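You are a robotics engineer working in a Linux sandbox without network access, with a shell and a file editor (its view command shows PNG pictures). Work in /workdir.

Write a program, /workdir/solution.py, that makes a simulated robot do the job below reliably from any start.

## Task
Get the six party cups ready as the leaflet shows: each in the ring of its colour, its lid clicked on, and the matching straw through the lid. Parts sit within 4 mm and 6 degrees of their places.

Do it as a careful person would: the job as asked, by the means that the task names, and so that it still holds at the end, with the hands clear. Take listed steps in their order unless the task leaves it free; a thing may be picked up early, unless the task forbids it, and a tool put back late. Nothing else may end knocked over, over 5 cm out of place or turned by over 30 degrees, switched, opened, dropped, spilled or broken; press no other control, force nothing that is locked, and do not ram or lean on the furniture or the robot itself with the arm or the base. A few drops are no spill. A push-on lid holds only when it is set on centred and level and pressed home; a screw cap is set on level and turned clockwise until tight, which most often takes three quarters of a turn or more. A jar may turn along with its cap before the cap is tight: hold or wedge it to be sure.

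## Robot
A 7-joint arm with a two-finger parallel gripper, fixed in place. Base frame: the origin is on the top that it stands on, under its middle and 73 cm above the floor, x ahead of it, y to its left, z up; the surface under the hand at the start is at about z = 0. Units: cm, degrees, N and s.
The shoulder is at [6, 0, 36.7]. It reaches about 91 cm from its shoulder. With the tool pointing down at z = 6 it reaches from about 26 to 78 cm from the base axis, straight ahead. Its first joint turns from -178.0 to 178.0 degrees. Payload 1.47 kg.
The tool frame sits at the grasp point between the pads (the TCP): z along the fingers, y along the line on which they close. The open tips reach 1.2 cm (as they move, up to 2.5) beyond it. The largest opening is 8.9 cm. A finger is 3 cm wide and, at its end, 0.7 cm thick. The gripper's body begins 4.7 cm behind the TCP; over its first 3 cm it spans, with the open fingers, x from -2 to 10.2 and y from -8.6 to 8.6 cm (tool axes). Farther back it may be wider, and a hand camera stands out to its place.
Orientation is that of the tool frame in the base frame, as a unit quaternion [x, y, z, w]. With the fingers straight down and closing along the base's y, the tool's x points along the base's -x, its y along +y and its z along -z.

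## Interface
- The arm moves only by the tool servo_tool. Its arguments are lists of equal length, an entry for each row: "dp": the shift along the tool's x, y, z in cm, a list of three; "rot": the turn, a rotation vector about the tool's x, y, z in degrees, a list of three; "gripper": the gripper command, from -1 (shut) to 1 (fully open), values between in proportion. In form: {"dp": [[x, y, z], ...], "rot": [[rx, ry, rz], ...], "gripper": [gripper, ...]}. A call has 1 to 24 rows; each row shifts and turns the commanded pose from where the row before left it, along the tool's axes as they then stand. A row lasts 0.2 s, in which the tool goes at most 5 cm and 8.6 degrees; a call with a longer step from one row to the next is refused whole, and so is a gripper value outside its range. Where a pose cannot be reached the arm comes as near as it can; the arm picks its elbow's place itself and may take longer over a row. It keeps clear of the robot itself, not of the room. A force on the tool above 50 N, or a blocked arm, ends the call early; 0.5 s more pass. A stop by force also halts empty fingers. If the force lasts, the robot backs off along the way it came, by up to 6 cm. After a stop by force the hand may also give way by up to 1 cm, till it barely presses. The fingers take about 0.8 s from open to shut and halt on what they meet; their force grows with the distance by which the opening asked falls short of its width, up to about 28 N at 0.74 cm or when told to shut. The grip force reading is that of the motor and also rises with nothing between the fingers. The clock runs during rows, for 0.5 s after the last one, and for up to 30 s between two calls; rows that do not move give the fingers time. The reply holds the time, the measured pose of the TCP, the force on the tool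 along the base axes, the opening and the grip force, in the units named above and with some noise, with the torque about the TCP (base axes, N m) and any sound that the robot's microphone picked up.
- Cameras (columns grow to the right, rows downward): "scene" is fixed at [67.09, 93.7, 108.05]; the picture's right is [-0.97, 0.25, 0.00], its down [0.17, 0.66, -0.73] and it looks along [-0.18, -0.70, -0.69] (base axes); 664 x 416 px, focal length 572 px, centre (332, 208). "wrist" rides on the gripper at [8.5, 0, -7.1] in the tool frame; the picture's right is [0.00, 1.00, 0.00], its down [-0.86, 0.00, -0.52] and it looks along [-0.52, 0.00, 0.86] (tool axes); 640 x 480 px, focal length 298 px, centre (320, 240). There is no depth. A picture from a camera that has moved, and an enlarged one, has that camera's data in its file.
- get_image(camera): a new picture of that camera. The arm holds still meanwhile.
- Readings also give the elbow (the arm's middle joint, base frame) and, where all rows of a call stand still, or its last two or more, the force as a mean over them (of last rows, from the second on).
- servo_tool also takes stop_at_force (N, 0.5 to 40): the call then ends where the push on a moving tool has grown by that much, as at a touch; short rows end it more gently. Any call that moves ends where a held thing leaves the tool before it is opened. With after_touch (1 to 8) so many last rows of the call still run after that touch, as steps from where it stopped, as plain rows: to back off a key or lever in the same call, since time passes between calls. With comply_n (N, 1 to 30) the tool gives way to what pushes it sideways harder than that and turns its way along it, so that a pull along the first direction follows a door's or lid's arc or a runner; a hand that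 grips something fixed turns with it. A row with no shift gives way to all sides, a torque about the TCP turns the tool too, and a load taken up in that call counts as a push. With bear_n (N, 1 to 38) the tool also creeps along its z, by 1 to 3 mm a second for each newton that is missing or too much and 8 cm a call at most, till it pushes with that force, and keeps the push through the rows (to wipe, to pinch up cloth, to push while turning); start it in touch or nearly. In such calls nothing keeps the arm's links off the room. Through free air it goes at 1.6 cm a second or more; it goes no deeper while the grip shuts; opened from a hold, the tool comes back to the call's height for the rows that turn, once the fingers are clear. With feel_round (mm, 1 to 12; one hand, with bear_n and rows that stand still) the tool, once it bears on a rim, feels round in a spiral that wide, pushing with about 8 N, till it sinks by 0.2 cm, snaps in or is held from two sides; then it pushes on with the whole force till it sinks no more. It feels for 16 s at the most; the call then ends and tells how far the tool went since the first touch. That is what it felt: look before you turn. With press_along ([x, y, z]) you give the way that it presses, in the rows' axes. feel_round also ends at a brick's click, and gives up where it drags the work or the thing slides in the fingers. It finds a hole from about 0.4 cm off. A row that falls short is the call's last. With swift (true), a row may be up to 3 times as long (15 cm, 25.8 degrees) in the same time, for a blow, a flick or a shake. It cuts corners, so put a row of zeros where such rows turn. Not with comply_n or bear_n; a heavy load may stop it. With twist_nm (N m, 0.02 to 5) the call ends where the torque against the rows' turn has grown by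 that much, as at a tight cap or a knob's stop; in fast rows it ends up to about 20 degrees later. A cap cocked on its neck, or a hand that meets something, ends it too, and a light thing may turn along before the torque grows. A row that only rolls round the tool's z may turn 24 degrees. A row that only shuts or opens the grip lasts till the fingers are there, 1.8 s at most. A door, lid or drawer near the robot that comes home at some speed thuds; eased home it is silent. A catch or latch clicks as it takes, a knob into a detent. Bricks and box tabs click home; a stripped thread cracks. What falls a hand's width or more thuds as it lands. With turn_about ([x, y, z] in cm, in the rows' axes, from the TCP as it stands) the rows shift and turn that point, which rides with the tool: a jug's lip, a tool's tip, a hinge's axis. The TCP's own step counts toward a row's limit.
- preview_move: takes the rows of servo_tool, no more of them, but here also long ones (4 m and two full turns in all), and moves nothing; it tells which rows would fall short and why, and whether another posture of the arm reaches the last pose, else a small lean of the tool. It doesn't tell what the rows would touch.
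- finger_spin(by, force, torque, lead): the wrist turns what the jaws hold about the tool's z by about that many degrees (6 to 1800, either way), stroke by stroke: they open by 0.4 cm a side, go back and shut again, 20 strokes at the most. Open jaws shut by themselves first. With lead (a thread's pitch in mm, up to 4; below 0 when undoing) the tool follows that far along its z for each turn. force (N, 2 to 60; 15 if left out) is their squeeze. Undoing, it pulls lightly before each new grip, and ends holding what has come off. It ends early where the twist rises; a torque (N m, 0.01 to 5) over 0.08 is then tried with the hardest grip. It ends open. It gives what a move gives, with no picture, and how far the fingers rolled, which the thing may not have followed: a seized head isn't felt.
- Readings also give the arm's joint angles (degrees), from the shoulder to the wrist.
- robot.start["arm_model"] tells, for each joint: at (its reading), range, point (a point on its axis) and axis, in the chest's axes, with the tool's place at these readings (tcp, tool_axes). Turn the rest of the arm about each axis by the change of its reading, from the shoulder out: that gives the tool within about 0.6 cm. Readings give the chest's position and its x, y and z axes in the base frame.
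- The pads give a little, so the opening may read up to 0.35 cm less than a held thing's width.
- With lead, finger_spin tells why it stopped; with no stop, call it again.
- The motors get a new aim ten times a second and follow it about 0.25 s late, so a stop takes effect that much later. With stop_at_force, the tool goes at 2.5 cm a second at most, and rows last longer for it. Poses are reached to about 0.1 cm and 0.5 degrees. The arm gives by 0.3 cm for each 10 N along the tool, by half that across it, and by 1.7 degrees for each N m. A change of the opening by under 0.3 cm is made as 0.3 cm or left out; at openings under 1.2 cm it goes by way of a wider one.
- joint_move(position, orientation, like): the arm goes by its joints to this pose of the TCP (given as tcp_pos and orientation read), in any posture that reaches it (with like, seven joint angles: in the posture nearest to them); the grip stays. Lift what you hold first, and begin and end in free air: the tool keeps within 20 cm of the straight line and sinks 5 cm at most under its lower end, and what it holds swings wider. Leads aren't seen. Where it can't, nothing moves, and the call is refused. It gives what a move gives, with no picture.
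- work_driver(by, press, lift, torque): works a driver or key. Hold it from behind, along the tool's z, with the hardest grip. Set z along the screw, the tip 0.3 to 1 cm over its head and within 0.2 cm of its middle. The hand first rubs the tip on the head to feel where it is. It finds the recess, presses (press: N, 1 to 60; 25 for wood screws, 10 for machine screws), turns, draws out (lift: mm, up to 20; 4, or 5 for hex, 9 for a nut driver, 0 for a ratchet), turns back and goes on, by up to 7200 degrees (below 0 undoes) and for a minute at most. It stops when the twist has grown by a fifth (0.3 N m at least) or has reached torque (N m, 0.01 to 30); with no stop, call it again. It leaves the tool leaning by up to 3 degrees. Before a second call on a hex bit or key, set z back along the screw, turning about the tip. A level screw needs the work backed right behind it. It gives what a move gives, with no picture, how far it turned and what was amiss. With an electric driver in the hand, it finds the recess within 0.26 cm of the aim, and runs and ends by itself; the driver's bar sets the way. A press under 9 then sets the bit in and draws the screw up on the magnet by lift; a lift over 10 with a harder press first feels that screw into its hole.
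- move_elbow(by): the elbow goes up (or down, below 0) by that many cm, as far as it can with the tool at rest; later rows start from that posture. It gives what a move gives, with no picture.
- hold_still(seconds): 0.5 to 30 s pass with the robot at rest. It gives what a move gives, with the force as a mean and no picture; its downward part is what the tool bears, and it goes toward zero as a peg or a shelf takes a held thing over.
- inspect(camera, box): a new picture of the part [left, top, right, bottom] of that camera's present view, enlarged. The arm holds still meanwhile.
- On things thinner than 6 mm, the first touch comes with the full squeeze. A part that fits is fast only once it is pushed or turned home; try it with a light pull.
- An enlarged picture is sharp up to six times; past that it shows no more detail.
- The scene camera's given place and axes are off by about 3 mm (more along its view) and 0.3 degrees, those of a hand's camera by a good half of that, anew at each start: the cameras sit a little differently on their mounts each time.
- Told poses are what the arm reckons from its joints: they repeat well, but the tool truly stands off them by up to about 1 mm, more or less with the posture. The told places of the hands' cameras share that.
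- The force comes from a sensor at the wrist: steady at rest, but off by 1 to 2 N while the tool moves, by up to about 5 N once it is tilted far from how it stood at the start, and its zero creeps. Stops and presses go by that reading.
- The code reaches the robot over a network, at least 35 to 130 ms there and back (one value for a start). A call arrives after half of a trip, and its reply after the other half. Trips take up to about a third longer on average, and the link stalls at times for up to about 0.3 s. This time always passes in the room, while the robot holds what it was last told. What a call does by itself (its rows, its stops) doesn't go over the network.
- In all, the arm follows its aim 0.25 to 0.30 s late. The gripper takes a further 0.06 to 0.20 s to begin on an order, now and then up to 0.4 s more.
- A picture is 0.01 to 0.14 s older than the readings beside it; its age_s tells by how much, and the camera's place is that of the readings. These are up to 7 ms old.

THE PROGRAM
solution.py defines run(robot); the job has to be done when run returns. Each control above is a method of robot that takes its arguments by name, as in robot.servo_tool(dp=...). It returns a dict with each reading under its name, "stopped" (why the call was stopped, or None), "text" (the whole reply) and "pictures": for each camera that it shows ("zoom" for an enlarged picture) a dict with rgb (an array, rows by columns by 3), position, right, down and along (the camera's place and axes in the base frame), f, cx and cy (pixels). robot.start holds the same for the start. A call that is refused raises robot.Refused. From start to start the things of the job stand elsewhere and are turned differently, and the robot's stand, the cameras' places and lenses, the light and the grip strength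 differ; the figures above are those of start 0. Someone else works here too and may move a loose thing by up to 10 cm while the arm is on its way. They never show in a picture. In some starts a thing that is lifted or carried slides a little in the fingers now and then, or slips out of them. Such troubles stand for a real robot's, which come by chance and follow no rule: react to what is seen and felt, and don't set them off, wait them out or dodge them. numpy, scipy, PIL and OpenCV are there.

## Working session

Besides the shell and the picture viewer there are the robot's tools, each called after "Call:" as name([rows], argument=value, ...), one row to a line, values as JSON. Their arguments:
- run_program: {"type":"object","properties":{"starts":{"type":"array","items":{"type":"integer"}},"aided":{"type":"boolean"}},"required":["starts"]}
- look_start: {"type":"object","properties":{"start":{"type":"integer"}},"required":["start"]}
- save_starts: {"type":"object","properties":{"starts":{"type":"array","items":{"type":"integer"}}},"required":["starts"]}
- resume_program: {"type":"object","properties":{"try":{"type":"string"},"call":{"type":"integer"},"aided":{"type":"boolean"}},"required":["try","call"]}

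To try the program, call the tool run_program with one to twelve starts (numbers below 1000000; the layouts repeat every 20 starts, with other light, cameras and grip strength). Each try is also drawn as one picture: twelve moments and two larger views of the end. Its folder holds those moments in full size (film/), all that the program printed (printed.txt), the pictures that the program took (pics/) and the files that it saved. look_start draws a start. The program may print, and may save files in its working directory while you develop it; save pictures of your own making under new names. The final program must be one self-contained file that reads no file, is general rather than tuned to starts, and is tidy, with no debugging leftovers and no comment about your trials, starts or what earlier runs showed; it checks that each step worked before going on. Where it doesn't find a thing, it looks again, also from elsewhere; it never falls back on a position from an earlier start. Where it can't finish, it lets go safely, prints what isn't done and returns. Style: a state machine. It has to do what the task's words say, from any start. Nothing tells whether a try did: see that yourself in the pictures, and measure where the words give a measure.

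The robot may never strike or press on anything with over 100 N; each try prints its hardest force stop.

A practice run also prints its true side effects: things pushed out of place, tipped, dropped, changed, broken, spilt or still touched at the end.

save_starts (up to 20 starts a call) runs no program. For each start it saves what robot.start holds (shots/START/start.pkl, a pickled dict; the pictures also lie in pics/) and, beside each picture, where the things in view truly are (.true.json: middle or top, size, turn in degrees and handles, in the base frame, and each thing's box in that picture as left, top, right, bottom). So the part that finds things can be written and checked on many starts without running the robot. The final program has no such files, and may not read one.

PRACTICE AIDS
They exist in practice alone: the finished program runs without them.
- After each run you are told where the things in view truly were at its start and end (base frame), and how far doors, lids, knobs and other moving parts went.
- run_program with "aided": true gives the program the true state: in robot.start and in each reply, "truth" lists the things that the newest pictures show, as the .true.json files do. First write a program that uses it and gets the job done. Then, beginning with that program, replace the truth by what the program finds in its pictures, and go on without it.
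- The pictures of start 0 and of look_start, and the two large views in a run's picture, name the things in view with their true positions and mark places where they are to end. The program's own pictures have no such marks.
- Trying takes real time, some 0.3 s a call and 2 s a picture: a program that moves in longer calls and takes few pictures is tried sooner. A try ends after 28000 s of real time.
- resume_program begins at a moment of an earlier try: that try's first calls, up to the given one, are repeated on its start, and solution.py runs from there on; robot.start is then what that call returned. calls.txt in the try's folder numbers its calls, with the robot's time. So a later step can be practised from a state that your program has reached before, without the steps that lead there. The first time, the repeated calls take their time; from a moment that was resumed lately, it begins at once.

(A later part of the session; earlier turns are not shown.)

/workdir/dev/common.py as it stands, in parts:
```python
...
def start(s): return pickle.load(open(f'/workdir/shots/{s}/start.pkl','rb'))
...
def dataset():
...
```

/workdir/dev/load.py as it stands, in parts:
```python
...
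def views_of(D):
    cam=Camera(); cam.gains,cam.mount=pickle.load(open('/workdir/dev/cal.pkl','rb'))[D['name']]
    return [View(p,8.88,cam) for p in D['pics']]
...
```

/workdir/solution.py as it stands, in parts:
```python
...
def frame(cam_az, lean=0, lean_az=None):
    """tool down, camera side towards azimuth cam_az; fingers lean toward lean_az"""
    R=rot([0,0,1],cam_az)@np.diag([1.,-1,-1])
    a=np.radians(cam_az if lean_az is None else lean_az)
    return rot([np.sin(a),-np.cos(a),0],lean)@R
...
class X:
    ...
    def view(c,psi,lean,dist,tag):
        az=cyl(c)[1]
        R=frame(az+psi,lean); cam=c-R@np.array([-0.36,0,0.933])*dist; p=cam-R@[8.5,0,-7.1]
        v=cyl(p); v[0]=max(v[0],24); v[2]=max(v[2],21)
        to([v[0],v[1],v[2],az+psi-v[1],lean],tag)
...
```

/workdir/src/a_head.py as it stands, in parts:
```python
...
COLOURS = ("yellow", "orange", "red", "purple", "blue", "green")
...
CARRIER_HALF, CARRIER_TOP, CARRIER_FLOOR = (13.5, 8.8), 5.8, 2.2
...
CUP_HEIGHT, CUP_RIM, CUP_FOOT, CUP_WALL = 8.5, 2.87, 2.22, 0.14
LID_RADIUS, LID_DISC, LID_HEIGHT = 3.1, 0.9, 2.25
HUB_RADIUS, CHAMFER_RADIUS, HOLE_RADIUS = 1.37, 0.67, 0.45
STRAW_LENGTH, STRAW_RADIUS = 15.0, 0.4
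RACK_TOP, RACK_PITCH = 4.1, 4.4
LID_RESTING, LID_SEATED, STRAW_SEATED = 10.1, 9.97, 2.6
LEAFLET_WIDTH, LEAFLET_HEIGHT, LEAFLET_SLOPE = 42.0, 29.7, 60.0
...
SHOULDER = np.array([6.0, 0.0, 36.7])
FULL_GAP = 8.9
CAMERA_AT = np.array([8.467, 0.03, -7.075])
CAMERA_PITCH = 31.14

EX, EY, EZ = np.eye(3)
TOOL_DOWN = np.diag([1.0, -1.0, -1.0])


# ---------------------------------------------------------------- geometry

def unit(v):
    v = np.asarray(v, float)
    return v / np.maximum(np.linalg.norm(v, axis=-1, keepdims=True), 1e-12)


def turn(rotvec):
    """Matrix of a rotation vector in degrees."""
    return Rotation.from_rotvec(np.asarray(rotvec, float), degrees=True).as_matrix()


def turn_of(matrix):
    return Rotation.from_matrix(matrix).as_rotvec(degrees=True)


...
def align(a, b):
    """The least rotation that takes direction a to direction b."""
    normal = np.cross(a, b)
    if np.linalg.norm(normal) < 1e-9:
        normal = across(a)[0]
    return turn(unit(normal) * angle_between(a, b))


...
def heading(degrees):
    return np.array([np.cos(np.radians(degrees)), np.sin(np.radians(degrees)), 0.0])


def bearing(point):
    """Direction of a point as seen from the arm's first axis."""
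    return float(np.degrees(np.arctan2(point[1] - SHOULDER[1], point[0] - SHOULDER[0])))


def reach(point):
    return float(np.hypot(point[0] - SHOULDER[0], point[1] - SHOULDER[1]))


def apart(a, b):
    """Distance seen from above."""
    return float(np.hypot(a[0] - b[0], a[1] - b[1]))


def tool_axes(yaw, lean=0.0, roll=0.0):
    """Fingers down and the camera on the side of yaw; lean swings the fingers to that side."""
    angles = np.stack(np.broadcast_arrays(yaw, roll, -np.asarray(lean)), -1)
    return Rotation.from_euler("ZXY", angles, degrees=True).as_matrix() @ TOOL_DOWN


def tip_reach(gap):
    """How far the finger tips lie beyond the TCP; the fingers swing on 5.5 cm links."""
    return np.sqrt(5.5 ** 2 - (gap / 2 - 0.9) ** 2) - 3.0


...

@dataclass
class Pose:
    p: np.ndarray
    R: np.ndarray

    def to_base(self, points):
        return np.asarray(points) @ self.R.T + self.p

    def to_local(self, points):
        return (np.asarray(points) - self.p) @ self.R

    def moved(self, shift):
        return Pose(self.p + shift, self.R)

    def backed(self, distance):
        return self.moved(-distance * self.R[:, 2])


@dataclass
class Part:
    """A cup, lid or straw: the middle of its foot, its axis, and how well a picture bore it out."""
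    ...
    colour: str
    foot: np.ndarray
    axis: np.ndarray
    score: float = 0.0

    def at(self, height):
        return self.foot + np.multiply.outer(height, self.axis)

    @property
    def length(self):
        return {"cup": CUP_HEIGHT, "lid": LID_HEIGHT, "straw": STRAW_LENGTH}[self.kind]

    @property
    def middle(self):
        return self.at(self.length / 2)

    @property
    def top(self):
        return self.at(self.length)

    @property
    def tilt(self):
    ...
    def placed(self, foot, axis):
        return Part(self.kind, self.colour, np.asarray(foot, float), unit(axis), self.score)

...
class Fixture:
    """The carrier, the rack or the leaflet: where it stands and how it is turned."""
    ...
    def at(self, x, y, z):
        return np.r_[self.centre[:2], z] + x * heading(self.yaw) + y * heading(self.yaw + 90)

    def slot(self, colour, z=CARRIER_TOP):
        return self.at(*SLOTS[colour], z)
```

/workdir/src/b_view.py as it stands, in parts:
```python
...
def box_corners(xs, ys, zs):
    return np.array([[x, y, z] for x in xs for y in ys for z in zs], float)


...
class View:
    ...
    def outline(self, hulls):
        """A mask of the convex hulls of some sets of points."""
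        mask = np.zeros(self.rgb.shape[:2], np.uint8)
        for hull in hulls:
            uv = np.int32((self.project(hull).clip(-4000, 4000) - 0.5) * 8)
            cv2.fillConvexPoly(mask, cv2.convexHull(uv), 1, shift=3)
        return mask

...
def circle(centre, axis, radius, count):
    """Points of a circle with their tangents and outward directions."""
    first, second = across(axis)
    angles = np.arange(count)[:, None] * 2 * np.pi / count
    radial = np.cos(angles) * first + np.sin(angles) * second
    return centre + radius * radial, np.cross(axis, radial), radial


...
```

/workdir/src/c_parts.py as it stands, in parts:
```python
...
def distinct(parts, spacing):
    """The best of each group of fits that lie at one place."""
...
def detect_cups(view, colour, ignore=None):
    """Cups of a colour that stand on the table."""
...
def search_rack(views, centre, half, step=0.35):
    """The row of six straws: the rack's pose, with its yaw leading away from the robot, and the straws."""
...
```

```bash
cd /workdir/dev; python3 - <<'E'
from load import *
for s in range(20):
    S=start(s); print(s,np.array(S['tcp_pos']),np.array(S['orientation']),np.array(S['joint angles']).round(),round(bearing(S['tcp_pos'])),round(reach(S['tcp_pos'])),S['chest axes'] if s<2 else '')
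print(S.keys()); print({k:v for k,v in S['pictures']['wrist'].items() if k!='rgb'})
E
cat ../runs/003_start0/printed.txt | cut -c1-400 | grep -i -E "short|reach|elbow" | head
```

```text
0 [ 19.9  -41.43  28.42] [0. 1. 0. 0.] [-73.  -3.   2. 128.   0.  55. 108.] -71 44 [[1.0, -0.0002, 0.0], [0.0002, 1.0, 0.0], [0.0, 0.0, 1.0]]
1 [ 20.19 -42.18  26.95] [0. 1. 0. 0.] [-73.  -1.   1. 128.   0.  53. 109.] -71 45 [[1.0, -0.0002, 0.0], [0.0002, 1.0, 0.0], [0.0, 0.0, 1.0]]
2 [  2.14 -44.58  25.55] [-0.  1.  0. -0.] [-95.   1.  -0. 128.  -0.  51.  85.] -95 45 
3 [ 26.87 -25.98  31.12] [0. 1. 0. 0.] [-57. -26.   6. 144.   3.  62. 126.] -51 33 
4 [44.77  5.84 34.65] [0. 1. 0. 0.] [  87.  -43.  -62.  127.  -38.   79. -139.] 9 39 
5 [ 12.47 -45.12  30.6 ] [0. 1. 0. 0.] [-83.  -1.   1. 122.   0.  59.  98.] -82 46 
6 [44.58  5.39 31.88] [0. 1. 0. 0.] [  84.  -41.  -64.  131.  -38.   74. -141.] 8 39 
7 [ 11.03 -39.44  29.41] [0. 1. 0. 0.] [-88. -12.   5. 135.   1.  57.  96.] -83 40 
8 [ 26.61 -25.12  32.96] [0. 1. 0. 0.] [-56. -29.   5. 143.   3.  65. 127.] -51 32 
9 [ 40.22 -34.33  26.55] [-0.  1.  0. -0.] [-41.   7.  -5. 119.   1.  54. 134.] -45 48 
10 [45.37 -8.94 35.31] [ 0.  1. -0. -0.] [-100.  -51.   65.  123.   44.   86.  130.] -13 40 
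11 [ 37.07 -20.59  26.7 ] [-0.  1. -0.  0.] [-52. -15.  18. 142.   6.  52. 142.] -34 37 
12 [46.27 -1.09 26.7 ] [0. 1. 0. 0.] [  82.  -40.  -75.  134.  -43.   66. -148.] -2 40 
13 [ 37.62 -21.36  25.33] [0. 1. 0. 0.] [-54. -12.  20. 142.   5.  50. 142.] -34 38 
14 [ 26.79 -27.51  27.77] [0. 1. 0. 0.] [-57. -21.   4. 146.   2.  55. 126.] -53 34 
15 [ 37.39 -21.95  29.11] [0. 1. 0. 0.] [-53. -15.  17. 138.   5.  56. 141.] -35 38 
16 [ 42.67 -17.91  34.32] [0. 1. 0. 0.] [-61. -15.  32. 127.   8.  66. 147.] -26 41 
17 [ 29.18 -33.63  35.83] [0. 1. 0. 0.] [-61. -13.   5. 125.   1.  68. 124.] -55 41 
18 [ 13.16 -51.71  31.16] [ 0.  1. -0.  0.] [-78.  10.  -4. 107.   1.  63.  97.] -82 52 
19 [ 48.77 -21.82  28.45] [0. 1. 0. 0.] [-31.   4.   4. 119.  -0.  57. 153.] -27 48 
dict_keys(['stopped', 'text', 'clock', 'tcp_pos', 'orientation', 'wrist_force', 'torque', 'finger_gap', 'gripper_force', 'joint angles', 'elbow', 'chest position', 'chest axes', 'pictures', 'arm_model'])
{'position': array([ 40.3 , -21.82,  35.51]), 'right': array([-0.,  1.,  0.]), 'down': array([0.85, 0.  , 0.52]), 'along': array([ 0.52,  0.  , -0.85]), 'f': 298.0, 'cx': 320.0, 'cy': 240.0, 'age_s': 0.033}
PREVIEW [17.1, -13, 3.8] -10 every row is in reach
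PREVIEW [17.1, -13, 3.8] -20 every row is in reach
PREVIEW [17.1, -13, 3.8] -30 every row is in reach
PREVIEW [14, -15, 3.8] -10 every row is in reach
PREVIEW [14, -15, 3.8] -20 every row is in reach
PREVIEW [14, -15, 3.8] -30 every row is in reach
PREVIEW [16, -12, 3.8] -10 would fall short: row 8 (row 8: the arm would meet the robot's body; short by 0.7 cm and 1.0 degrees; no clear posture reaches the last pose from here; it does with the tool turned by [2.0, 15.0, 2.0] degrees about the base axes)
PREVIEW [16, -12, 3.8] -20 every row is in reach
PREVIEW [16, -12, 3.8] -30 every row is in reach
PREVIEW [10.1, -19.3, 3.8] -10 every row is in reach
```

```bash
cd /workdir; cat > src/d_plan.py <<'E'


# ---------------------------------------------------------------- the arm and what it may hit

class Arm:
    """The arm's kinematics, for many poses at once, in the posture with the elbow up."""

    def __init__(self, start):
        model = start["arm_model"]
        chest = Pose(np.array(start["chest position"]), np.array(start["chest axes"]).T)
        self.rest = np.array(model["at"])
        self.points = chest.to_base(model["point"])
        self.axes = unit(np.array(model["axis"]) @ chest.R.T)
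        self.tool = Pose(chest.to_base(model["tcp"]), chest.R @ np.array(model["tool_axes"]).T)
        self.skews = np.array([np.cross(np.eye(3), axis) for axis in self.axes])

    def forward(self, joints):
        """The tool's poses, and a point on each joint's axis with that axis."""
        R, shift = np.tile(np.eye(3), (len(joints), 1, 1)), np.zeros((len(joints), 3))
        points, axes = [], []
        for point, axis, skew, angle in zip(self.points, self.axes, self.skews, np.radians(joints - self.rest).T):
            points.append(R @ point + shift)
            axes.append(R @ axis)
            R = R @ (np.eye(3) + np.sin(angle)[:, None, None] * skew + (1 - np.cos(angle))[:, None, None] * (skew @ skew))
            shift = points[-1] - R @ point
        return Pose(R @ self.tool.p + shift, R @ self.tool.R), np.stack(points, 1), np.stack(axes, 1)

    def solve(self, poses):
        """Joint angles, joint places and strain for these poses; the strain is endless out of reach."""
        polar = to_polar(poses)
        joints = np.tile([0.0, 10, 0, 120, 0, 50, 0], (len(polar), 1))
        joints[:, 0], joints[:, 6] = polar[:, 1], -polar[:, 3]
        ease = np.array([1, 1, 0.1, 1, 1, 1, 1])
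        for _ in range(16):
            tool, points, axes = self.forward(joints)
            miss = np.hstack([poses.p - tool.p, 20 * np.radians(turn_of(poses.R @ tool.R.swapaxes(1, 2)))])
            slopes = np.concatenate([np.cross(axes, tool.p[:, None] - points), 20 * axes], 2) * ease[:, None]
            step = np.degrees(slopes @ np.linalg.solve(slopes.swapaxes(1, 2) @ slopes + np.eye(6), miss[..., None]))[..., 0]
            joints += ease * step / np.maximum(np.abs(step).max(1, keepdims=True) / 25, 1)
        stretch = np.linalg.norm(points[:, 4] - SHOULDER, axis=1)
        strain = (excess(stretch, 59.5, 63.8) + excess(joints[:, 3], 166, 178) + excess(-joints[:, 1], 45, 65)
                  + excess(np.abs(joints[:, 4]), 30, 110) + excess(np.abs(joints[:, 6]), 140, 170)
                  + excess(np.abs(joints[:, 2]), 5, 40))
        return joints, points, np.where(np.linalg.norm(miss, axis=1) < 0.2, strain, np.inf)


def excess(value, free, limit):
    """A cost that is nil up to free, grows to 2 at the limit and is endless past it."""
    share = np.maximum((value - free) / (limit - free), 0)
    return np.where(share > 1, np.inf, 2 * share ** 2)


def to_polar(poses):
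    """Poses as radius and bearing about the first axis, height, the camera's side and the tool's tilt."""
    x, y = (poses.p - SHOULDER)[..., 0], (poses.p - SHOULDER)[..., 1]
    azimuth = np.degrees(np.arctan2(y, x))
    local = turn(np.multiply.outer(-azimuth, EZ)) @ poses.R @ TOOL_DOWN
    up = local[..., 2]
    tilt = unit(np.cross(EZ, up)) * np.degrees(np.arccos(np.clip(up[..., 2:], -1, 1)))
    side = turn_of(turn(-tilt) @ local)[..., 2]
    return np.stack([np.hypot(x, y), azimuth, poses.p[..., 2], side, tilt[..., 0], tilt[..., 1]], -1)


def from_polar(polar):
    radius, azimuth, z, side, tilt_x, tilt_y = np.moveaxis(np.asarray(polar, float), -1, 0)
    swing = turn(np.multiply.outer(azimuth, EZ))
    tilt = turn(np.stack([tilt_x, tilt_y, 0 * z], -1))
    place = SHOULDER * [1, 1, 0] + radius[..., None] * swing[..., 0] + z[..., None] * EZ
    return Pose(place, swing @ tilt @ turn(np.multiply.outer(side, EZ)) @ TOOL_DOWN)


@dataclass
class Solid:
    """A box of three half sizes, or a cylinder along its z of a radius and a half height."""
    pose: Pose
    half: tuple

    def distance(self, points):
        local = np.abs(self.pose.to_local(points))
        if len(self.half) == 2:
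            local = np.stack([np.hypot(local[..., 0], local[..., 1]), local[..., 2]], -1)
        beyond = local - self.half
        return np.linalg.norm(np.maximum(beyond, 0), axis=-1) + np.minimum(beyond.max(-1), 0)


def upright(centre, half, yaw=0.0):
    return Solid(Pose(np.asarray(centre, float), turn(yaw * EZ)), half)


def part_solids(part):
    pieces = {"cup": [(0, CUP_HEIGHT / 2, (CUP_RIM + CUP_FOOT) / 2), (CUP_HEIGHT / 2, CUP_HEIGHT, CUP_RIM)],
              "lid": [(0, LID_DISC, LID_RADIUS), (LID_DISC, LID_HEIGHT, HUB_RADIUS)],
              "straw": [(0, STRAW_LENGTH, STRAW_RADIUS)]}[part.kind]
    axes = align(EZ, part.axis)
    return [Solid(Pose(part.at((low + high) / 2), axes), (radius, (high - low) / 2)) for low, high, radius in pieces]


STAND = [upright((0.15, 4.2, 8.4), (13.65, 17.3, 1.7)), upright((6, 0, 11.3), (6.8, 1.3)),
         upright((6, 0, 19), (5.8, 9)), upright((6, 0, 35), (8.5, 9)), upright((-10.8, 16.7, 60), (4, 50))]


def hand_balls(gap):
    """Balls (x, y, z, radius) that cover the hand, in the tool frame."""
    tip, half = tip_reach(gap), gap / 2
    finger = [(x, half + 0.4, tip - z, 0.45) for x in (-1.1, 0, 1.1) for z in (0.45, 1.5, 2.5, 3.5)]
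    finger += [(x, half + y, tip - z, radius) for x in (-0.6, 0.6)
               for y, z, radius in ((1.1, 4.6, 1.05), (1.8, 5.3, 1.2), (2.6, 6.1, 1.55))]
    finger += [(0, half / 2 + 3.05, tip / 2 - 7.6, 1.8), (0, 2.0, -12, 3.2), (-4.4, 1, -13, 1.7), (-4.4, 1, -15, 1.7)]
    finger += [(0, y, z, 2.25) for y in (1, 3) for z in (-6.7, -9)]
    middle = [(0, 0, z, 4.4) for z in (-14, -17, -21, -25)]
    camera = [(9.1, 0, -8.1, 2.25), (6.8, 0, -10, 1.3), (4.8, 0, -11.6, 1.3)]
    return np.vstack([finger, np.array(finger) * [1, -1, 1, 1], middle, camera])


def part_balls(part):
    if part.kind == "straw":
        return np.c_[part.at(np.linspace(0.4, STRAW_LENGTH, 16)), np.full(16, 0.45)]
    rings = [(0.45, LID_RADIUS)] if part.kind == "lid" else zip((0.45, 2.3, 4.3, 6.3, 8.1), np.linspace(CUP_FOOT, CUP_RIM, 5))
    centres = np.vstack([circle(part.at(height), part.axis, radius - 0.4, 14)[0] for height, radius in rings])
    return np.c_[centres, np.full(len(centres), 0.45)]


def crowding(poses, balls, solids, wanted, least):
    """For each pose, a cost of the balls' nearness to the solids; endless where they come within least."""
    centres = poses.p[:, None] + balls[:, :3] @ poses.R.swapaxes(1, 2)
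    size = (np.linalg.norm(balls[:, :3], axis=1) + balls[:, 3]).max()
    cost = np.zeros(len(centres))
    for solid in solids:
        near = solid.distance(poses.p) < size + wanted
        if near.any():
            cost[near] += excess(-(solid.distance(centres[near]) - balls[:, 3]).min(1), -wanted, -least)
    return cost


# ---------------------------------------------------------------- planning

def nominal_hold(kind, lean):
    """A part in the tool frame as it is to be held, with the fingers at this angle to its axis."""
    sine, cosine = np.sin(np.radians(lean)), np.cos(np.radians(lean))
    if kind == "lid":
        aside = np.clip(-2.0 * sine, -0.7, 0.7)
        height, point = LID_DISC + 0.17 + (1.5 - abs(aside)) * abs(sine), (aside, 0, tip_reach(2 * HUB_RADIUS))
    elif kind == "cup":
        height, point = CUP_HEIGHT - 0.6, (0, 0, 0.3)
    else:
        height, point = STRAW_LENGTH - 1.4, (0, 0, 0.6)
    axis = np.array([sine, 0, -cosine])
    return Part(kind, None, point - height * axis, axis)


def poses_for(held, goal, yaws):
    """Tool poses that make a held part coincide with a goal, with the camera on the side of each yaw."""
    level = align(TOOL_DOWN @ held.axis, EZ) @ TOOL_DOWN
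    R = align(EZ, goal.axis) @ turn(np.multiply.outer(yaws, EZ)) @ level
    return Pose(goal.foot - R @ held.foot, R)


def aside_for_look(held, poses):
    """The level shift that brings what is under a held part into the camera's view."""
    lean = np.degrees(np.arctan2(held.axis[0], -held.axis[2]))
    distance = max({"cup": 3.5, "lid": 4.0, "straw": 2.0}[held.kind] + lean / 11, 0)
    return -distance * unit(np.cross(poses.R[..., 1], -EZ))


def straight(start, end, step=3.5):
    """Poses along a straight line, without the first, with shorter steps at both ends."""
    swing = turn_of(end.R @ start.R.T)
    shares = eased(max(np.linalg.norm(end.p - start.p) / step, np.linalg.norm(swing) / 7))
    return Pose(start.p + np.outer(shares, end.p - start.p), turn(np.outer(shares, swing)) @ start.R)


def eased(steps):
    count = int(np.ceil(steps))
    weights = np.r_[0.5, np.ones(count - 1), 0.5] if count > 1 else np.ones(1)
    return np.cumsum(weights) / weights.sum()


def polar_path(corners):
    """Poses along the lines between polar corners, without the first."""
    rows = []
    for start, end in zip(corners, corners[1:]):
        change = end - start
        length = np.linalg.norm([change[0], np.radians(change[1]) * max(start[0], end[0]), change[2]])
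        swing = abs(change[1] + change[3]) + np.linalg.norm(change[4:]) + abs(change[1]) * np.radians(np.hypot(*end[4:]) + np.hypot(*start[4:]))
        if length > 0.01 or swing > 0.01 or not rows:
            rows.append(start + np.outer(eased(max(length / 3.8, swing / 7.5)), change))
    return from_polar(np.vstack(rows))


@dataclass
class Grasp:
    """How to take a part: the hold, the camera's side, and the way out in the tool frame."""
    hold: Part
    yaw: float
    way_out: np.ndarray
    cost: float

    def pose(self, part):
        return poses_for(self.hold, part, self.yaw)


class Planner:
    """Chooses grasps, viewpoints and routes that the arm reaches with room to spare."""

    def __init__(self, arm, scene):
        self.arm, self.scene = arm, scene
        self.chance = np.random.default_rng(0)
        self.whim = 0.0

    def strain(self, poses):
        """The cost of the arm's posture, and of its forearm's nearness to the tall things."""
        _, points, strain = self.arm.solve(poses)
        forearm = np.stack([points[:, 3] + share * (points[:, 4] - points[:, 3]) for share in (0.4, 0.7, 1.0)], 1)
        for solid in self.scene.furniture():
            strain = strain + excess(-solid.distance(forearm).min(1), -9.0, -6.0)
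        return strain

    def side_cost(self, poses):
        return 0.12 * (to_polar(poses)[:, 3] / 90) ** 2 + self.whim * self.chance.random(len(poses.p))

    def grasps(self, part, lean):
        """The best grasp of a part at this lean."""
        hold, solids = nominal_hold(part.kind, lean), self.scene.solids(without=part)
        yaws = np.degrees(np.arctan2(part.axis[1], part.axis[0])) + np.arange(0, 360, 7.5)
        poses = poses_for(hold, part, yaws)
        hand = hand_balls(OPENING[part.kind])
        cost = self.side_cost(poses) + self.strain(poses) + self.strain(poses.backed(STANDOFF))
        cost += np.max([crowding(poses.backed(back), hand, solids, 2.2, 0.3) for back in (0, 2.5, 5, STANDOFF)], 0)
        shares = (0.0,) if part.kind == "straw" or lean == 0 else (0.0, 1.0, 1.5)
        ways = [unit(hold.axis + share * (-EZ - hold.axis)) for share in shares]
        loaded = np.vstack([hand_balls(WIDTH[part.kind]), part_balls(hold)])
        lifts = np.array([np.max([crowding(poses.moved(poses.R @ way * rise), loaded, solids, 2.0, 0.2)
                                  for rise in np.linspace(RACK_TOP + 0.5 if part.kind == "straw" else 2.5, STANDOFF, 3)], 0)
                          for way in ways])
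        best = int(np.argmin(cost + lifts.min(0)))
        return Grasp(hold, yaws[best], ways[lifts[:, best].argmin()], float(cost[best] + lifts[:, best].min()))

    def placing(self, held, goal):
        """The best side for the camera while a held part is put at its goal, and the cost of it."""
        yaws = bearing(goal.foot) + np.arange(-165, 166, 7.5)
        poses = poses_for(held, goal, yaws)
        above = poses.moved(self.scene.clear_rise(goal) * EZ)
        look = above.moved(aside_for_look(held, above))
        hand, solids = hand_balls(OPENING[held.kind]), self.scene.solids()
        cost = self.side_cost(poses) + np.max([self.strain(each) for each in (poses, above, look)], 0)
        cost += np.max([crowding(each, hand, solids, 2.2, 0.3) for each in (poses, poses.moved(3 * EZ), above, look)], 0)
        cost += crowding(look, part_balls(held), solids, 1.5, 0.5)
        return yaws[cost.argmin()], float(cost.min())

    def grasp(self, part, goal):
        """The grasp that serves best both for taking a part and for putting it at its goal."""
        best = None
        for lean in sorted(range(-60, 61, 5), key=abs):
            price = LEAN_PRICE[part.kind] * (abs(lean) / 20) ** 1.5
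            if best and price > best.cost:
                break
            grasp = self.grasps(part, lean)
            grasp.cost += price
            if grasp.cost < (best.cost if best else np.inf):
                grasp.cost += self.placing(grasp.hold, goal)[1]
                if grasp.cost < (best.cost if best else np.inf):
                    best = grasp
        if best is None:
            raise Trouble(f"there is no room to grasp the {part.name}")
        return best

    def viewpoint(self, point, distance, side=0.0, lean=0.0, held=None):
        """A pose from which the camera sees a point, as near as can be to this side and lean."""
        sides, leans = (grid.ravel() for grid in np.meshgrid(np.arange(-150, 151, 15), np.arange(-30, 51, 10)))
        R = tool_axes(bearing(point) + sides, leans)
        balls = self.balls(FULL_GAP, held)
        for farther in (0, 5, 10, 16):
            poses = Pose(point - R @ (CAMERA_AT + (distance + farther) * LINE_OF_SIGHT), R)
            cost = ((sides - side) / 70) ** 2 + ((leans - lean) / 22) ** 2 + self.whim * self.chance.random(len(R))
            cost += self.strain(poses) + crowding(poses, balls, self.scene.solids(), 5.0, 2.5)
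            if np.isfinite(cost.min()):
                return poses[cost.argmin()]
        raise Trouble("there is no place to look from")

    @staticmethod
    def balls(gap, held):
        return np.vstack([hand_balls(gap), part_balls(held)]) if held else hand_balls(gap)

    def route(self, start, end, gap, held=None):
        """Up, round the robot and down: the lowest such path that keeps well clear."""
        first, last = to_polar(start), to_polar(end)
        balls, solids = self.balls(gap, held), self.scene.solids()
        ends = max(crowding(pose[None], balls, solids, 3.0, -1.0)[0] for pose in (start, end))
        best, best_cost = None, np.inf
        for rise in (None, 0, 3, 6, 10, 14, 19, 25):
            for radii in ((0, 99), (27, 99), (30, 48)):
                corners = [first, last]
                if rise is not None:
                    height = min(max(first[2], last[2]) + rise, max(first[2], last[2], 46))
                    corners[1:1] = [np.r_[np.clip(c[0], *radii), c[1], height, c[3:]] for c in (first, last)]
                path = polar_path(corners)
                dense = Pose(np.vstack([path.p, (path.p[1:] + path.p[:-1]) / 2]), np.vstack([path.R, path.R[1:]]))
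                cost = 0.02 * len(path.p) + self.whim * self.chance.random()
                if cost < best_cost:
                    nearness = crowding(dense, balls, solids, 3.0, -1.0)
                    cost += 6 * max(nearness.max() - ends, 0) + 0.6 * nearness.sum()
                if cost < best_cost and np.isfinite(crowding(dense, balls, solids, 1.0, 0.1).max()):
                    cost += self.strain(path).max()
                    if cost < best_cost:
                        best, best_cost = path, cost
        if best is None:
            raise Trouble("there is no clear route")
        return best
E
python3 - <<'E'
s=open('src/a_head.py').read()
s=s.replace('''    def backed(self, distance):
        return self.moved(-distance * self.R[:, 2])
''','''    def backed(self, distance):
        return self.moved(-distance * self.R[..., 2])

    def __getitem__(self, index):
        return Pose(self.p[index], self.R[index])
''')
s=s.replace('''class Pose:
''','''class Pose:
    """A place and the axes there; or a stack of these."""
''')
s=s.replace('''    @property
    def length(self):''','''    @property
    def name(self):
        return f"{self.colour} {self.kind}" if self.colour else self.kind

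    @property
    def length(self):''')
s=s.replace('''@dataclass
class Part''','''@dataclass(eq=False)
class Part''')
s=s.replace('''def tool_axes(yaw, lean=0.0, roll=0.0):
    """Fingers down and the camera on the side of yaw; lean swings the fingers to that side."""
    angles = np.stack(np.broadcast_arrays(yaw, roll, -np.asarray(lean)), -1)
    return Rotation.from_euler("ZXY", angles, degrees=True).as_matrix() @ TOOL_DOWN
''','''def tool_axes(yaw, lean):
    """Fingers down and the camera on the side of yaw; lean swings the fingers to that side."""
    return turn(np.multiply.outer(yaw, EZ)) @ turn(np.multiply.outer(lean, -EY)) @ TOOL_DOWN
''')
s=s.replace('''CAMERA_PITCH = 31.14
''','''CAMERA_PITCH = 31.14
LINE_OF_SIGHT = np.array([-0.36, 0.0, 0.933])

# Handling: a part's width, the fingers' opening round it, the opening asked to hold it, how much a
# slanted grasp is disliked, and how far short of a grasp the hand stops to look.
WIDTH = {"cup": 5.6, "lid": 2.72, "straw": 0.7}
OPENING = {"cup": 7.3, "lid": 4.3, "straw": 2.6}
SQUEEZE = {"cup": 5.25, "lid": 0.0, "straw": 0.45}
LEAN_PRICE = {"cup": 0.35, "lid": 0.9, "straw": 0.5}
STANDOFF = 7.5
''')
s=s.replace('''

# ---------------------------------------------------------------- geometry
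''','''

class Trouble(Exception):
    """A step that did not go as it should."""


# ---------------------------------------------------------------- geometry
''')
open('src/a_head.py','w').write(s)
E
cat > src/e_scene.py <<'E'


# ---------------------------------------------------------------- what is known of the table

class Scene:
    """The fixtures, the loose parts, and the parts that have been put in the carrier."""

    def __init__(self):
        self.carrier = self.rack = self.leaflet = None
        self.loose = []
        self.placed = {}

    def goal(self, kind, colour):
        """Where a part belongs, given what already stands under it."""
        height = {"cup": CARRIER_FLOOR, "lid": LID_SEATED, "straw": STRAW_SEATED}[kind]
        under = self.placed.get(({"lid": "cup", "straw": "lid"}.get(kind), colour))
        centre = under.top if under else self.carrier.slot(colour)
        return Part(kind, None if kind == "lid" else colour, np.r_[centre[:2], height], EZ)

    def clear_rise(self, goal):
        """How far above its goal a part hangs while the place is looked at."""
        return {"cup": 10.5, "lid": 5.0, "straw": 17.0}[goal.kind]

    def parts(self):
        return self.loose + list(self.placed.values())

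    def furniture(self):
        """The leaflet, the wall behind it and the wall past the rack's far end."""
        if self.leaflet is None:
            return []
        leaflet, slope = self.leaflet, np.radians(LEAFLET_SLOPE)
        depth, height = LEAFLET_HEIGHT * np.cos(slope), LEAFLET_HEIGHT * np.sin(slope)
        sheet = Pose(leaflet.at(depth / 2 + 1, 0, height / 2), turn(leaflet.yaw * EZ) @ turn(-LEAFLET_SLOPE * EY))
        side = np.sign(heading(leaflet.yaw + 90)[:2] @ (self.rack.centre - leaflet.centre))
        return [Solid(sheet, (LEAFLET_HEIGHT / 2 + 0.8, LEAFLET_WIDTH / 2 + 0.5, 1.5)),
                upright(leaflet.at(depth + 20, 0, 0), (20, 200, 200), leaflet.yaw),
                upright(self.rack.at(0, side * 55, 0), (200, 20, 200), self.rack.yaw)]

    def solids(self, without=None):
        solids = STAND + self.furniture() + [upright((0, 0, -20), (200, 200, 20))]
        if self.carrier:
            solids.append(upright(self.carrier.at(0, 0, 0), CARRIER_HALF + (CARRIER_TOP,), self.carrier.yaw))
        if self.rack:
            solids.append(upright(self.rack.at(0, 0, 0), (1.6, 14.0, RACK_TOP), self.rack.yaw))
        return solids + [solid for part in self.parts() if part is not without for solid in part_solids(part)]
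E
cd dev; cat > t5.py <<'E'
from load import *
import sys,re
src=open('/workdir/runs/006_start20/solution.py').read() if glob.glob('/workdir/runs/006_start20/solution.py') else open('/workdir/dev/collect.py').read()
DD=eval(re.search(r'^D=(.*)$',src,re.M).group(1))
W=pickle.load(open('world.pkl','rb'))
def scene_for(L):
    sc=Scene(); d=DD[L]; w=W[L]
    sc.carrier=Fixture(np.array(d['car'][0]),d['car'][1]); sc.rack=Fixture(*w['rack']); sc.leaflet=Fixture(*w['leaflet'])
    D=[D for D in dataset() if D['layout']==L][0]; V=views_of(D)[:6]
    for k in COLOURS:
        cs=[c for v in V for c in detect_cups(v,k,v.outline([box_corners((-13.5,13.5),(-8.8,8.8),(5.8,))@turn(sc.carrier.yaw*EZ).T+np.r_[sc.carrier.centre,0]]))]
        sc.loose.append(distinct(cs,3)[0])
    sc.loose+=[Part('lid',None,f,a) for f,a in w['lids']]+search_rack(V,sc.rack.centre,18)[1]
    return sc
for L in map(int,sys.argv[1:]):
    sc=scene_for(L); arm=Arm(start(L)); P=Planner(arm,sc); cur=from_polar([38,0,40,0,0,0])
    print('layout',L)
    for kind in ('cup','lid','straw'):
        for k in COLOURS:
            t0=time.time(); goal=sc.goal(kind,k)
            c=[p for p in sc.loose if p.kind==kind and p.colour==goal.colour]; part=min(c,key=lambda p:apart(p.foot,goal.foot))
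            try:
                g=P.grasp(part,goal); t1=time.time(); gp=g.pose(part); pre=gp.backed(STANDOFF)
                r1=P.route(cur,pre,OPENING[kind]); sc.loose.remove(part)
                yaw,pc=P.placing(g.hold,goal); pp=poses_for(g.hold,goal,yaw); ab=pp.moved(sc.clear_rise(goal)*EZ); lk=ab.moved(aside_for_look(g.hold,ab))
                r2=P.route(gp.moved(gp.R@g.way_out*STANDOFF),lk,WIDTH[kind],g.hold); cur=pp.moved(STANDOFF*EZ)
                print(' ',kind,k.ljust(6),'r%.0f t%.0f lean %.0f side %.0f cost %.2f | r%.0f side %.0f cost %.2f | rows %d z%.0f, %d z%.0f | %.1fs %.1fs'%(reach(part.foot),part.tilt,np.degrees(np.arcsin(g.hold.axis[0])),to_polar(gp)[3],g.cost,reach(goal.foot),to_polar(pp)[3],pc,len(r1.p),r1.p[:,2].max(),len(r2.p),r2.p[:,2].max(),t1-t0,time.time()-t1))
            except Trouble as e:
                print(' ',kind,k,part.foot,'TROUBLE',e)
                if part in sc.loose: sc.loose.remove(part)
            sc.placed[kind,k]=goal
E
cp ../solution.py collect.py; python3 t5.py 14 4 2
```

```text
layout 14
  cup yellow r66 t0 lean 0 side 3 cost 0.08 | r28 side 53 cost 0.08 | rows 14 z39, 18 z21 | 0.3s 0.2s
  cup orange r79 t0 lean -35 side 168 cost 1.26 | r36 side 0 cost 0.00 | rows 25 z18, 42 z21 | 1.9s 0.6s
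  cup red    r75 t10 lean 25 side -7 cost 0.82 | r44 side -8 cost 0.00 | rows 12 z18, 16 z24 | 1.3s 0.2s
  cup purple r67 t0 lean 0 side 1 cost 0.00 | r32 side 15 cost 0.00 | rows 14 z18, 13 z21 | 0.1s 0.1s
  cup blue   r84 t1 lean -45 side 172 cost 4.01 | r39 side 15 cost 0.67 | rows 32 z18, 38 z21 | 1.6s 0.9s
  cup green  r58 t1 lean 0 side -1 cost 0.21 | r46 side 22 cost 0.21 | rows 9 z18, 9 z21 | 0.6s 0.1s
  lid yellow r18 t0 lean -20 side -36 cost 2.48 | r28 side 0 cost 1.48 | rows 21 z18, 18 z19 | 2.3s 0.3s
  lid orange r28 t1 lean -5 side 17 cost 1.82 | r36 side -0 cost 1.61 | rows 8 z21, 9 z19 | 2.2s 0.1s
  lid red    r26 t1 lean -5 side -44 cost 1.95 | r44 side 0 cost 1.61 | rows 16 z21, 20 z22 | 2.0s 0.3s
  lid purple r16 t0 lean -25 side 32 cost 2.81 | r32 side -0 cost 1.46 | rows 12 z21, 20 z22 | 2.3s 0.2s
  lid blue   r19 t1 lean -20 side 3 cost 2.44 | r39 side -0 cost 1.48 | rows 30 z21, 26 z19 | 1.6s 0.3s
  lid green  r35 t5 lean 5 side -53 cost 1.84 | r46 side -0 cost 1.61 | rows 32 z21, 29 z25 | 1.4s 0.4s
  straw yellow r40 t0 lean 0 side 40 cost 0.60 | r28 side 0 cost 0.01 | rows 10 z22, 10 z34 | 0.7s 0.1s
  straw orange r40 t0 lean 0 side -56 cost 0.62 | r36 side 0 cost 0.00 | rows 18 z24, 23 z34 | 0.4s 0.1s
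  straw red    r38 t0 lean 0 side 68 cost 0.64 | r44 side 0 cost 0.00 | rows 10 z24, 15 z34 | 0.6s 0.1s
  straw purple r38 t0 lean 0 side -68 cost 0.64 | r32 side 0 cost 0.00 | rows 17 z24, 25 z34 | 0.4s 0.1s
  straw blue   r39 t0 lean 0 side 1 cost 0.56 | r39 side 0 cost 0.00 | rows 12 z24, 17 z37 | 0.6s 0.1s
  straw green  r39 t0 lean 0 side -2 cost 0.56 | r46 side 0 cost 0.00 | rows 14 z24, 21 z37 | 0.3s 0.1s
layout 4
  cup yellow r36 t13 lean -10 side -2 cost 0.12 | r26 side 0 cost 0.00 | rows 16 z39, 23 z21 | 0.6s 0.1s
  cup orange r52 t1 lean -10 side -1 cost 0.16 | r26 side 45 cost 0.04 | rows 21 z18, 21 z21 | 0.6s 0.1s
  cup red    r47 t14 lean 0 side 4 cost 0.05 | r28 side 53 cost 0.05 | rows 19 z18, 21 z24 | 0.3s 0.2s
  cup purple r41 t1 lean -25 side -2 cost 0.49 | r18 side -15 cost 0.00 | rows 10 z18, 27 z24 | 1.3s 0.2s
  cup blue   r57 t0 lean -20 side 27 cost 1.47 | r18 side 30 cost 1.10 | rows 26 z18, 22 z24 | 2.0s 0.5s
  cup green  r28 t15 lean -15 side 1 cost 0.76 | r21 side 15 cost 0.54 | rows 17 z21, 10 z21 | 1.6s 0.2s
  lid yellow r28 t1 lean -10 side -27 cost 1.95 | r26 side -0 cost 1.56 | rows 26 z18, 13 z19 | 2.2s 0.2s
  lid orange r20 t0 lean -15 side 3 cost 2.19 | r26 side -0 cost 1.51 | rows 11 z21, 19 z22 | 2.3s 0.2s
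  lid red    r38 t1 lean -5 side -69 cost 1.88 | r28 side 15 cost 1.63 | rows 27 z21, 33 z25 | 2.0s 0.4s
  lid purple r29 t1 lean -20 side -2 cost 2.75 | r18 side 0 cost 1.80 | rows 28 z21, 17 z19 | 2.5s 0.5s
  lid blue   r38 t1 lean -20 side -5 cost 2.76 | r18 side 0 cost 1.81 | rows 15 z21, 26 z22 | 2.2s 0.6s
  lid green  r48 t2 lean -15 side -110 cost 2.65 | r21 side 0 cost 1.70 | rows 40 z21, 46 z25 | 1.8s 0.8s
  straw yellow r36 t0 lean -5 side -41 cost 0.66 | r26 side 0 cost 0.01 | rows 19 z22, 9 z34 | 0.9s 0.1s
  straw orange r50 t0 lean -5 side -33 cost 0.64 | r26 side -0 cost 0.01 | rows 12 z24, 21 z34 | 0.5s 0.1s
  straw red    r41 t0 lean 0 side -37 cost 0.58 | r28 side 0 cost 0.00 | rows 13 z24, 19 z34 | 0.6s 0.1s
  straw purple r43 t0 lean -20 side -40 cost 1.23 | r18 side 0 cost 0.15 | rows 21 z24, 19 z34 | 1.3s 0.1s
  straw blue   r38 t0 lean -20 side 3 cost 1.21 | r18 side -0 cost 0.15 | rows 8 z24, 17 z37 | 1.6s 0.2s
  straw green  r47 t0 lean -15 side 2 cost 0.93 | r21 side 0 cost 0.05 | rows 16 z24, 25 z34 | 1.0s 0.1s
layout 2
  cup yellow r22 t1 lean -15 side 4 cost 0.23 | r31 side -0 cost 0.00 | rows 9 z38, 20 z21 | 0.9s 0.1s
  cup orange r13 t1 lean -30 side -13 cost 0.82 | r37 side 15 cost 0.00 | rows 20 z18, 21 z21 | 1.7s 0.1s
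  cup red    r33 t0 lean 0 side -2 cost 0.00 | r43 side 0 cost 0.00 | rows 12 z18, 9 z21 | 0.1s 0.1s
  cup purple r20 t1 lean -20 side -1 cost 0.36 | r25 side -30 cost 0.01 | rows 8 z18, 13 z21 | 1.0s 0.1s
  cup blue   r41 t10 lean 0 side 3 cost 0.21 | r32 side -15 cost 0.21 | rows 24 z18, 19 z21 | 0.5s 0.1s
  cup green  r41 t1 lean 0 side -3 cost 0.24 | r39 side -23 cost 0.24 | rows 11 z18, 10 z21 | 0.7s 0.1s
  lid yellow r50 t3 lean -5 side 31 cost 1.83 | r31 side -0 cost 1.61 | rows 15 z18, 11 z19 | 2.1s 0.1s
  lid orange r53 t1 lean 0 side -10 cost 1.78 | r37 side 0 cost 1.67 | rows 8 z20, 11 z19 | 2.2s 0.1s
  lid red    r62 t2 lean 0 side 4 cost 1.77 | r43 side 0 cost 1.67 | rows 10 z20, 14 z19 | 1.9s 0.1s
  lid purple r59 t1 lean -10 side -13 cost 1.98 | r25 side -0 cost 1.60 | rows 12 z21, 19 z22 | 1.8s 0.2s
  lid blue   r71 t2 lean 5 side 0 cost 2.01 | r32 side 45 cost 1.65 | rows 16 z21, 18 z19 | 1.4s 0.2s
  lid green  r68 t1 lean 5 side -6 cost 1.80 | r39 side 0 cost 1.61 | rows 17 z21, 20 z22 | 1.3s 0.2s
  straw yellow r58 t0 lean 0 side -22 cost 0.57 | r31 side 0 cost 0.00 | rows 9 z22, 10 z34 | 0.7s 0.1s
  straw orange r77 t0 lean 20 side -12 cost 1.52 | r37 side 8 cost 0.08 | rows 13 z24, 18 z34 | 0.9s 0.3s
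  straw red    r65 t0 lean 0 side -17 cost 0.57 | r43 side 0 cost 0.00 | rows 9 z24, 14 z34 | 0.5s 0.3s
  straw purple r69 t0 lean -5 side 135 cost 0.96 | r25 side 0 cost 0.05 | rows 18 z24, 30 z37 | 0.8s 0.3s
  straw blue   r61 t0 lean 0 side 3 cost 0.56 | r32 side 0 cost 0.00 | rows 11 z24, 15 z34 | 0.6s 0.1s
  straw green  r73 t0 lean 15 side 2 cost 0.93 | r39 side -0 cost 0.05 | rows 14 z24, 18 z34 | 0.7s 0.2s
```

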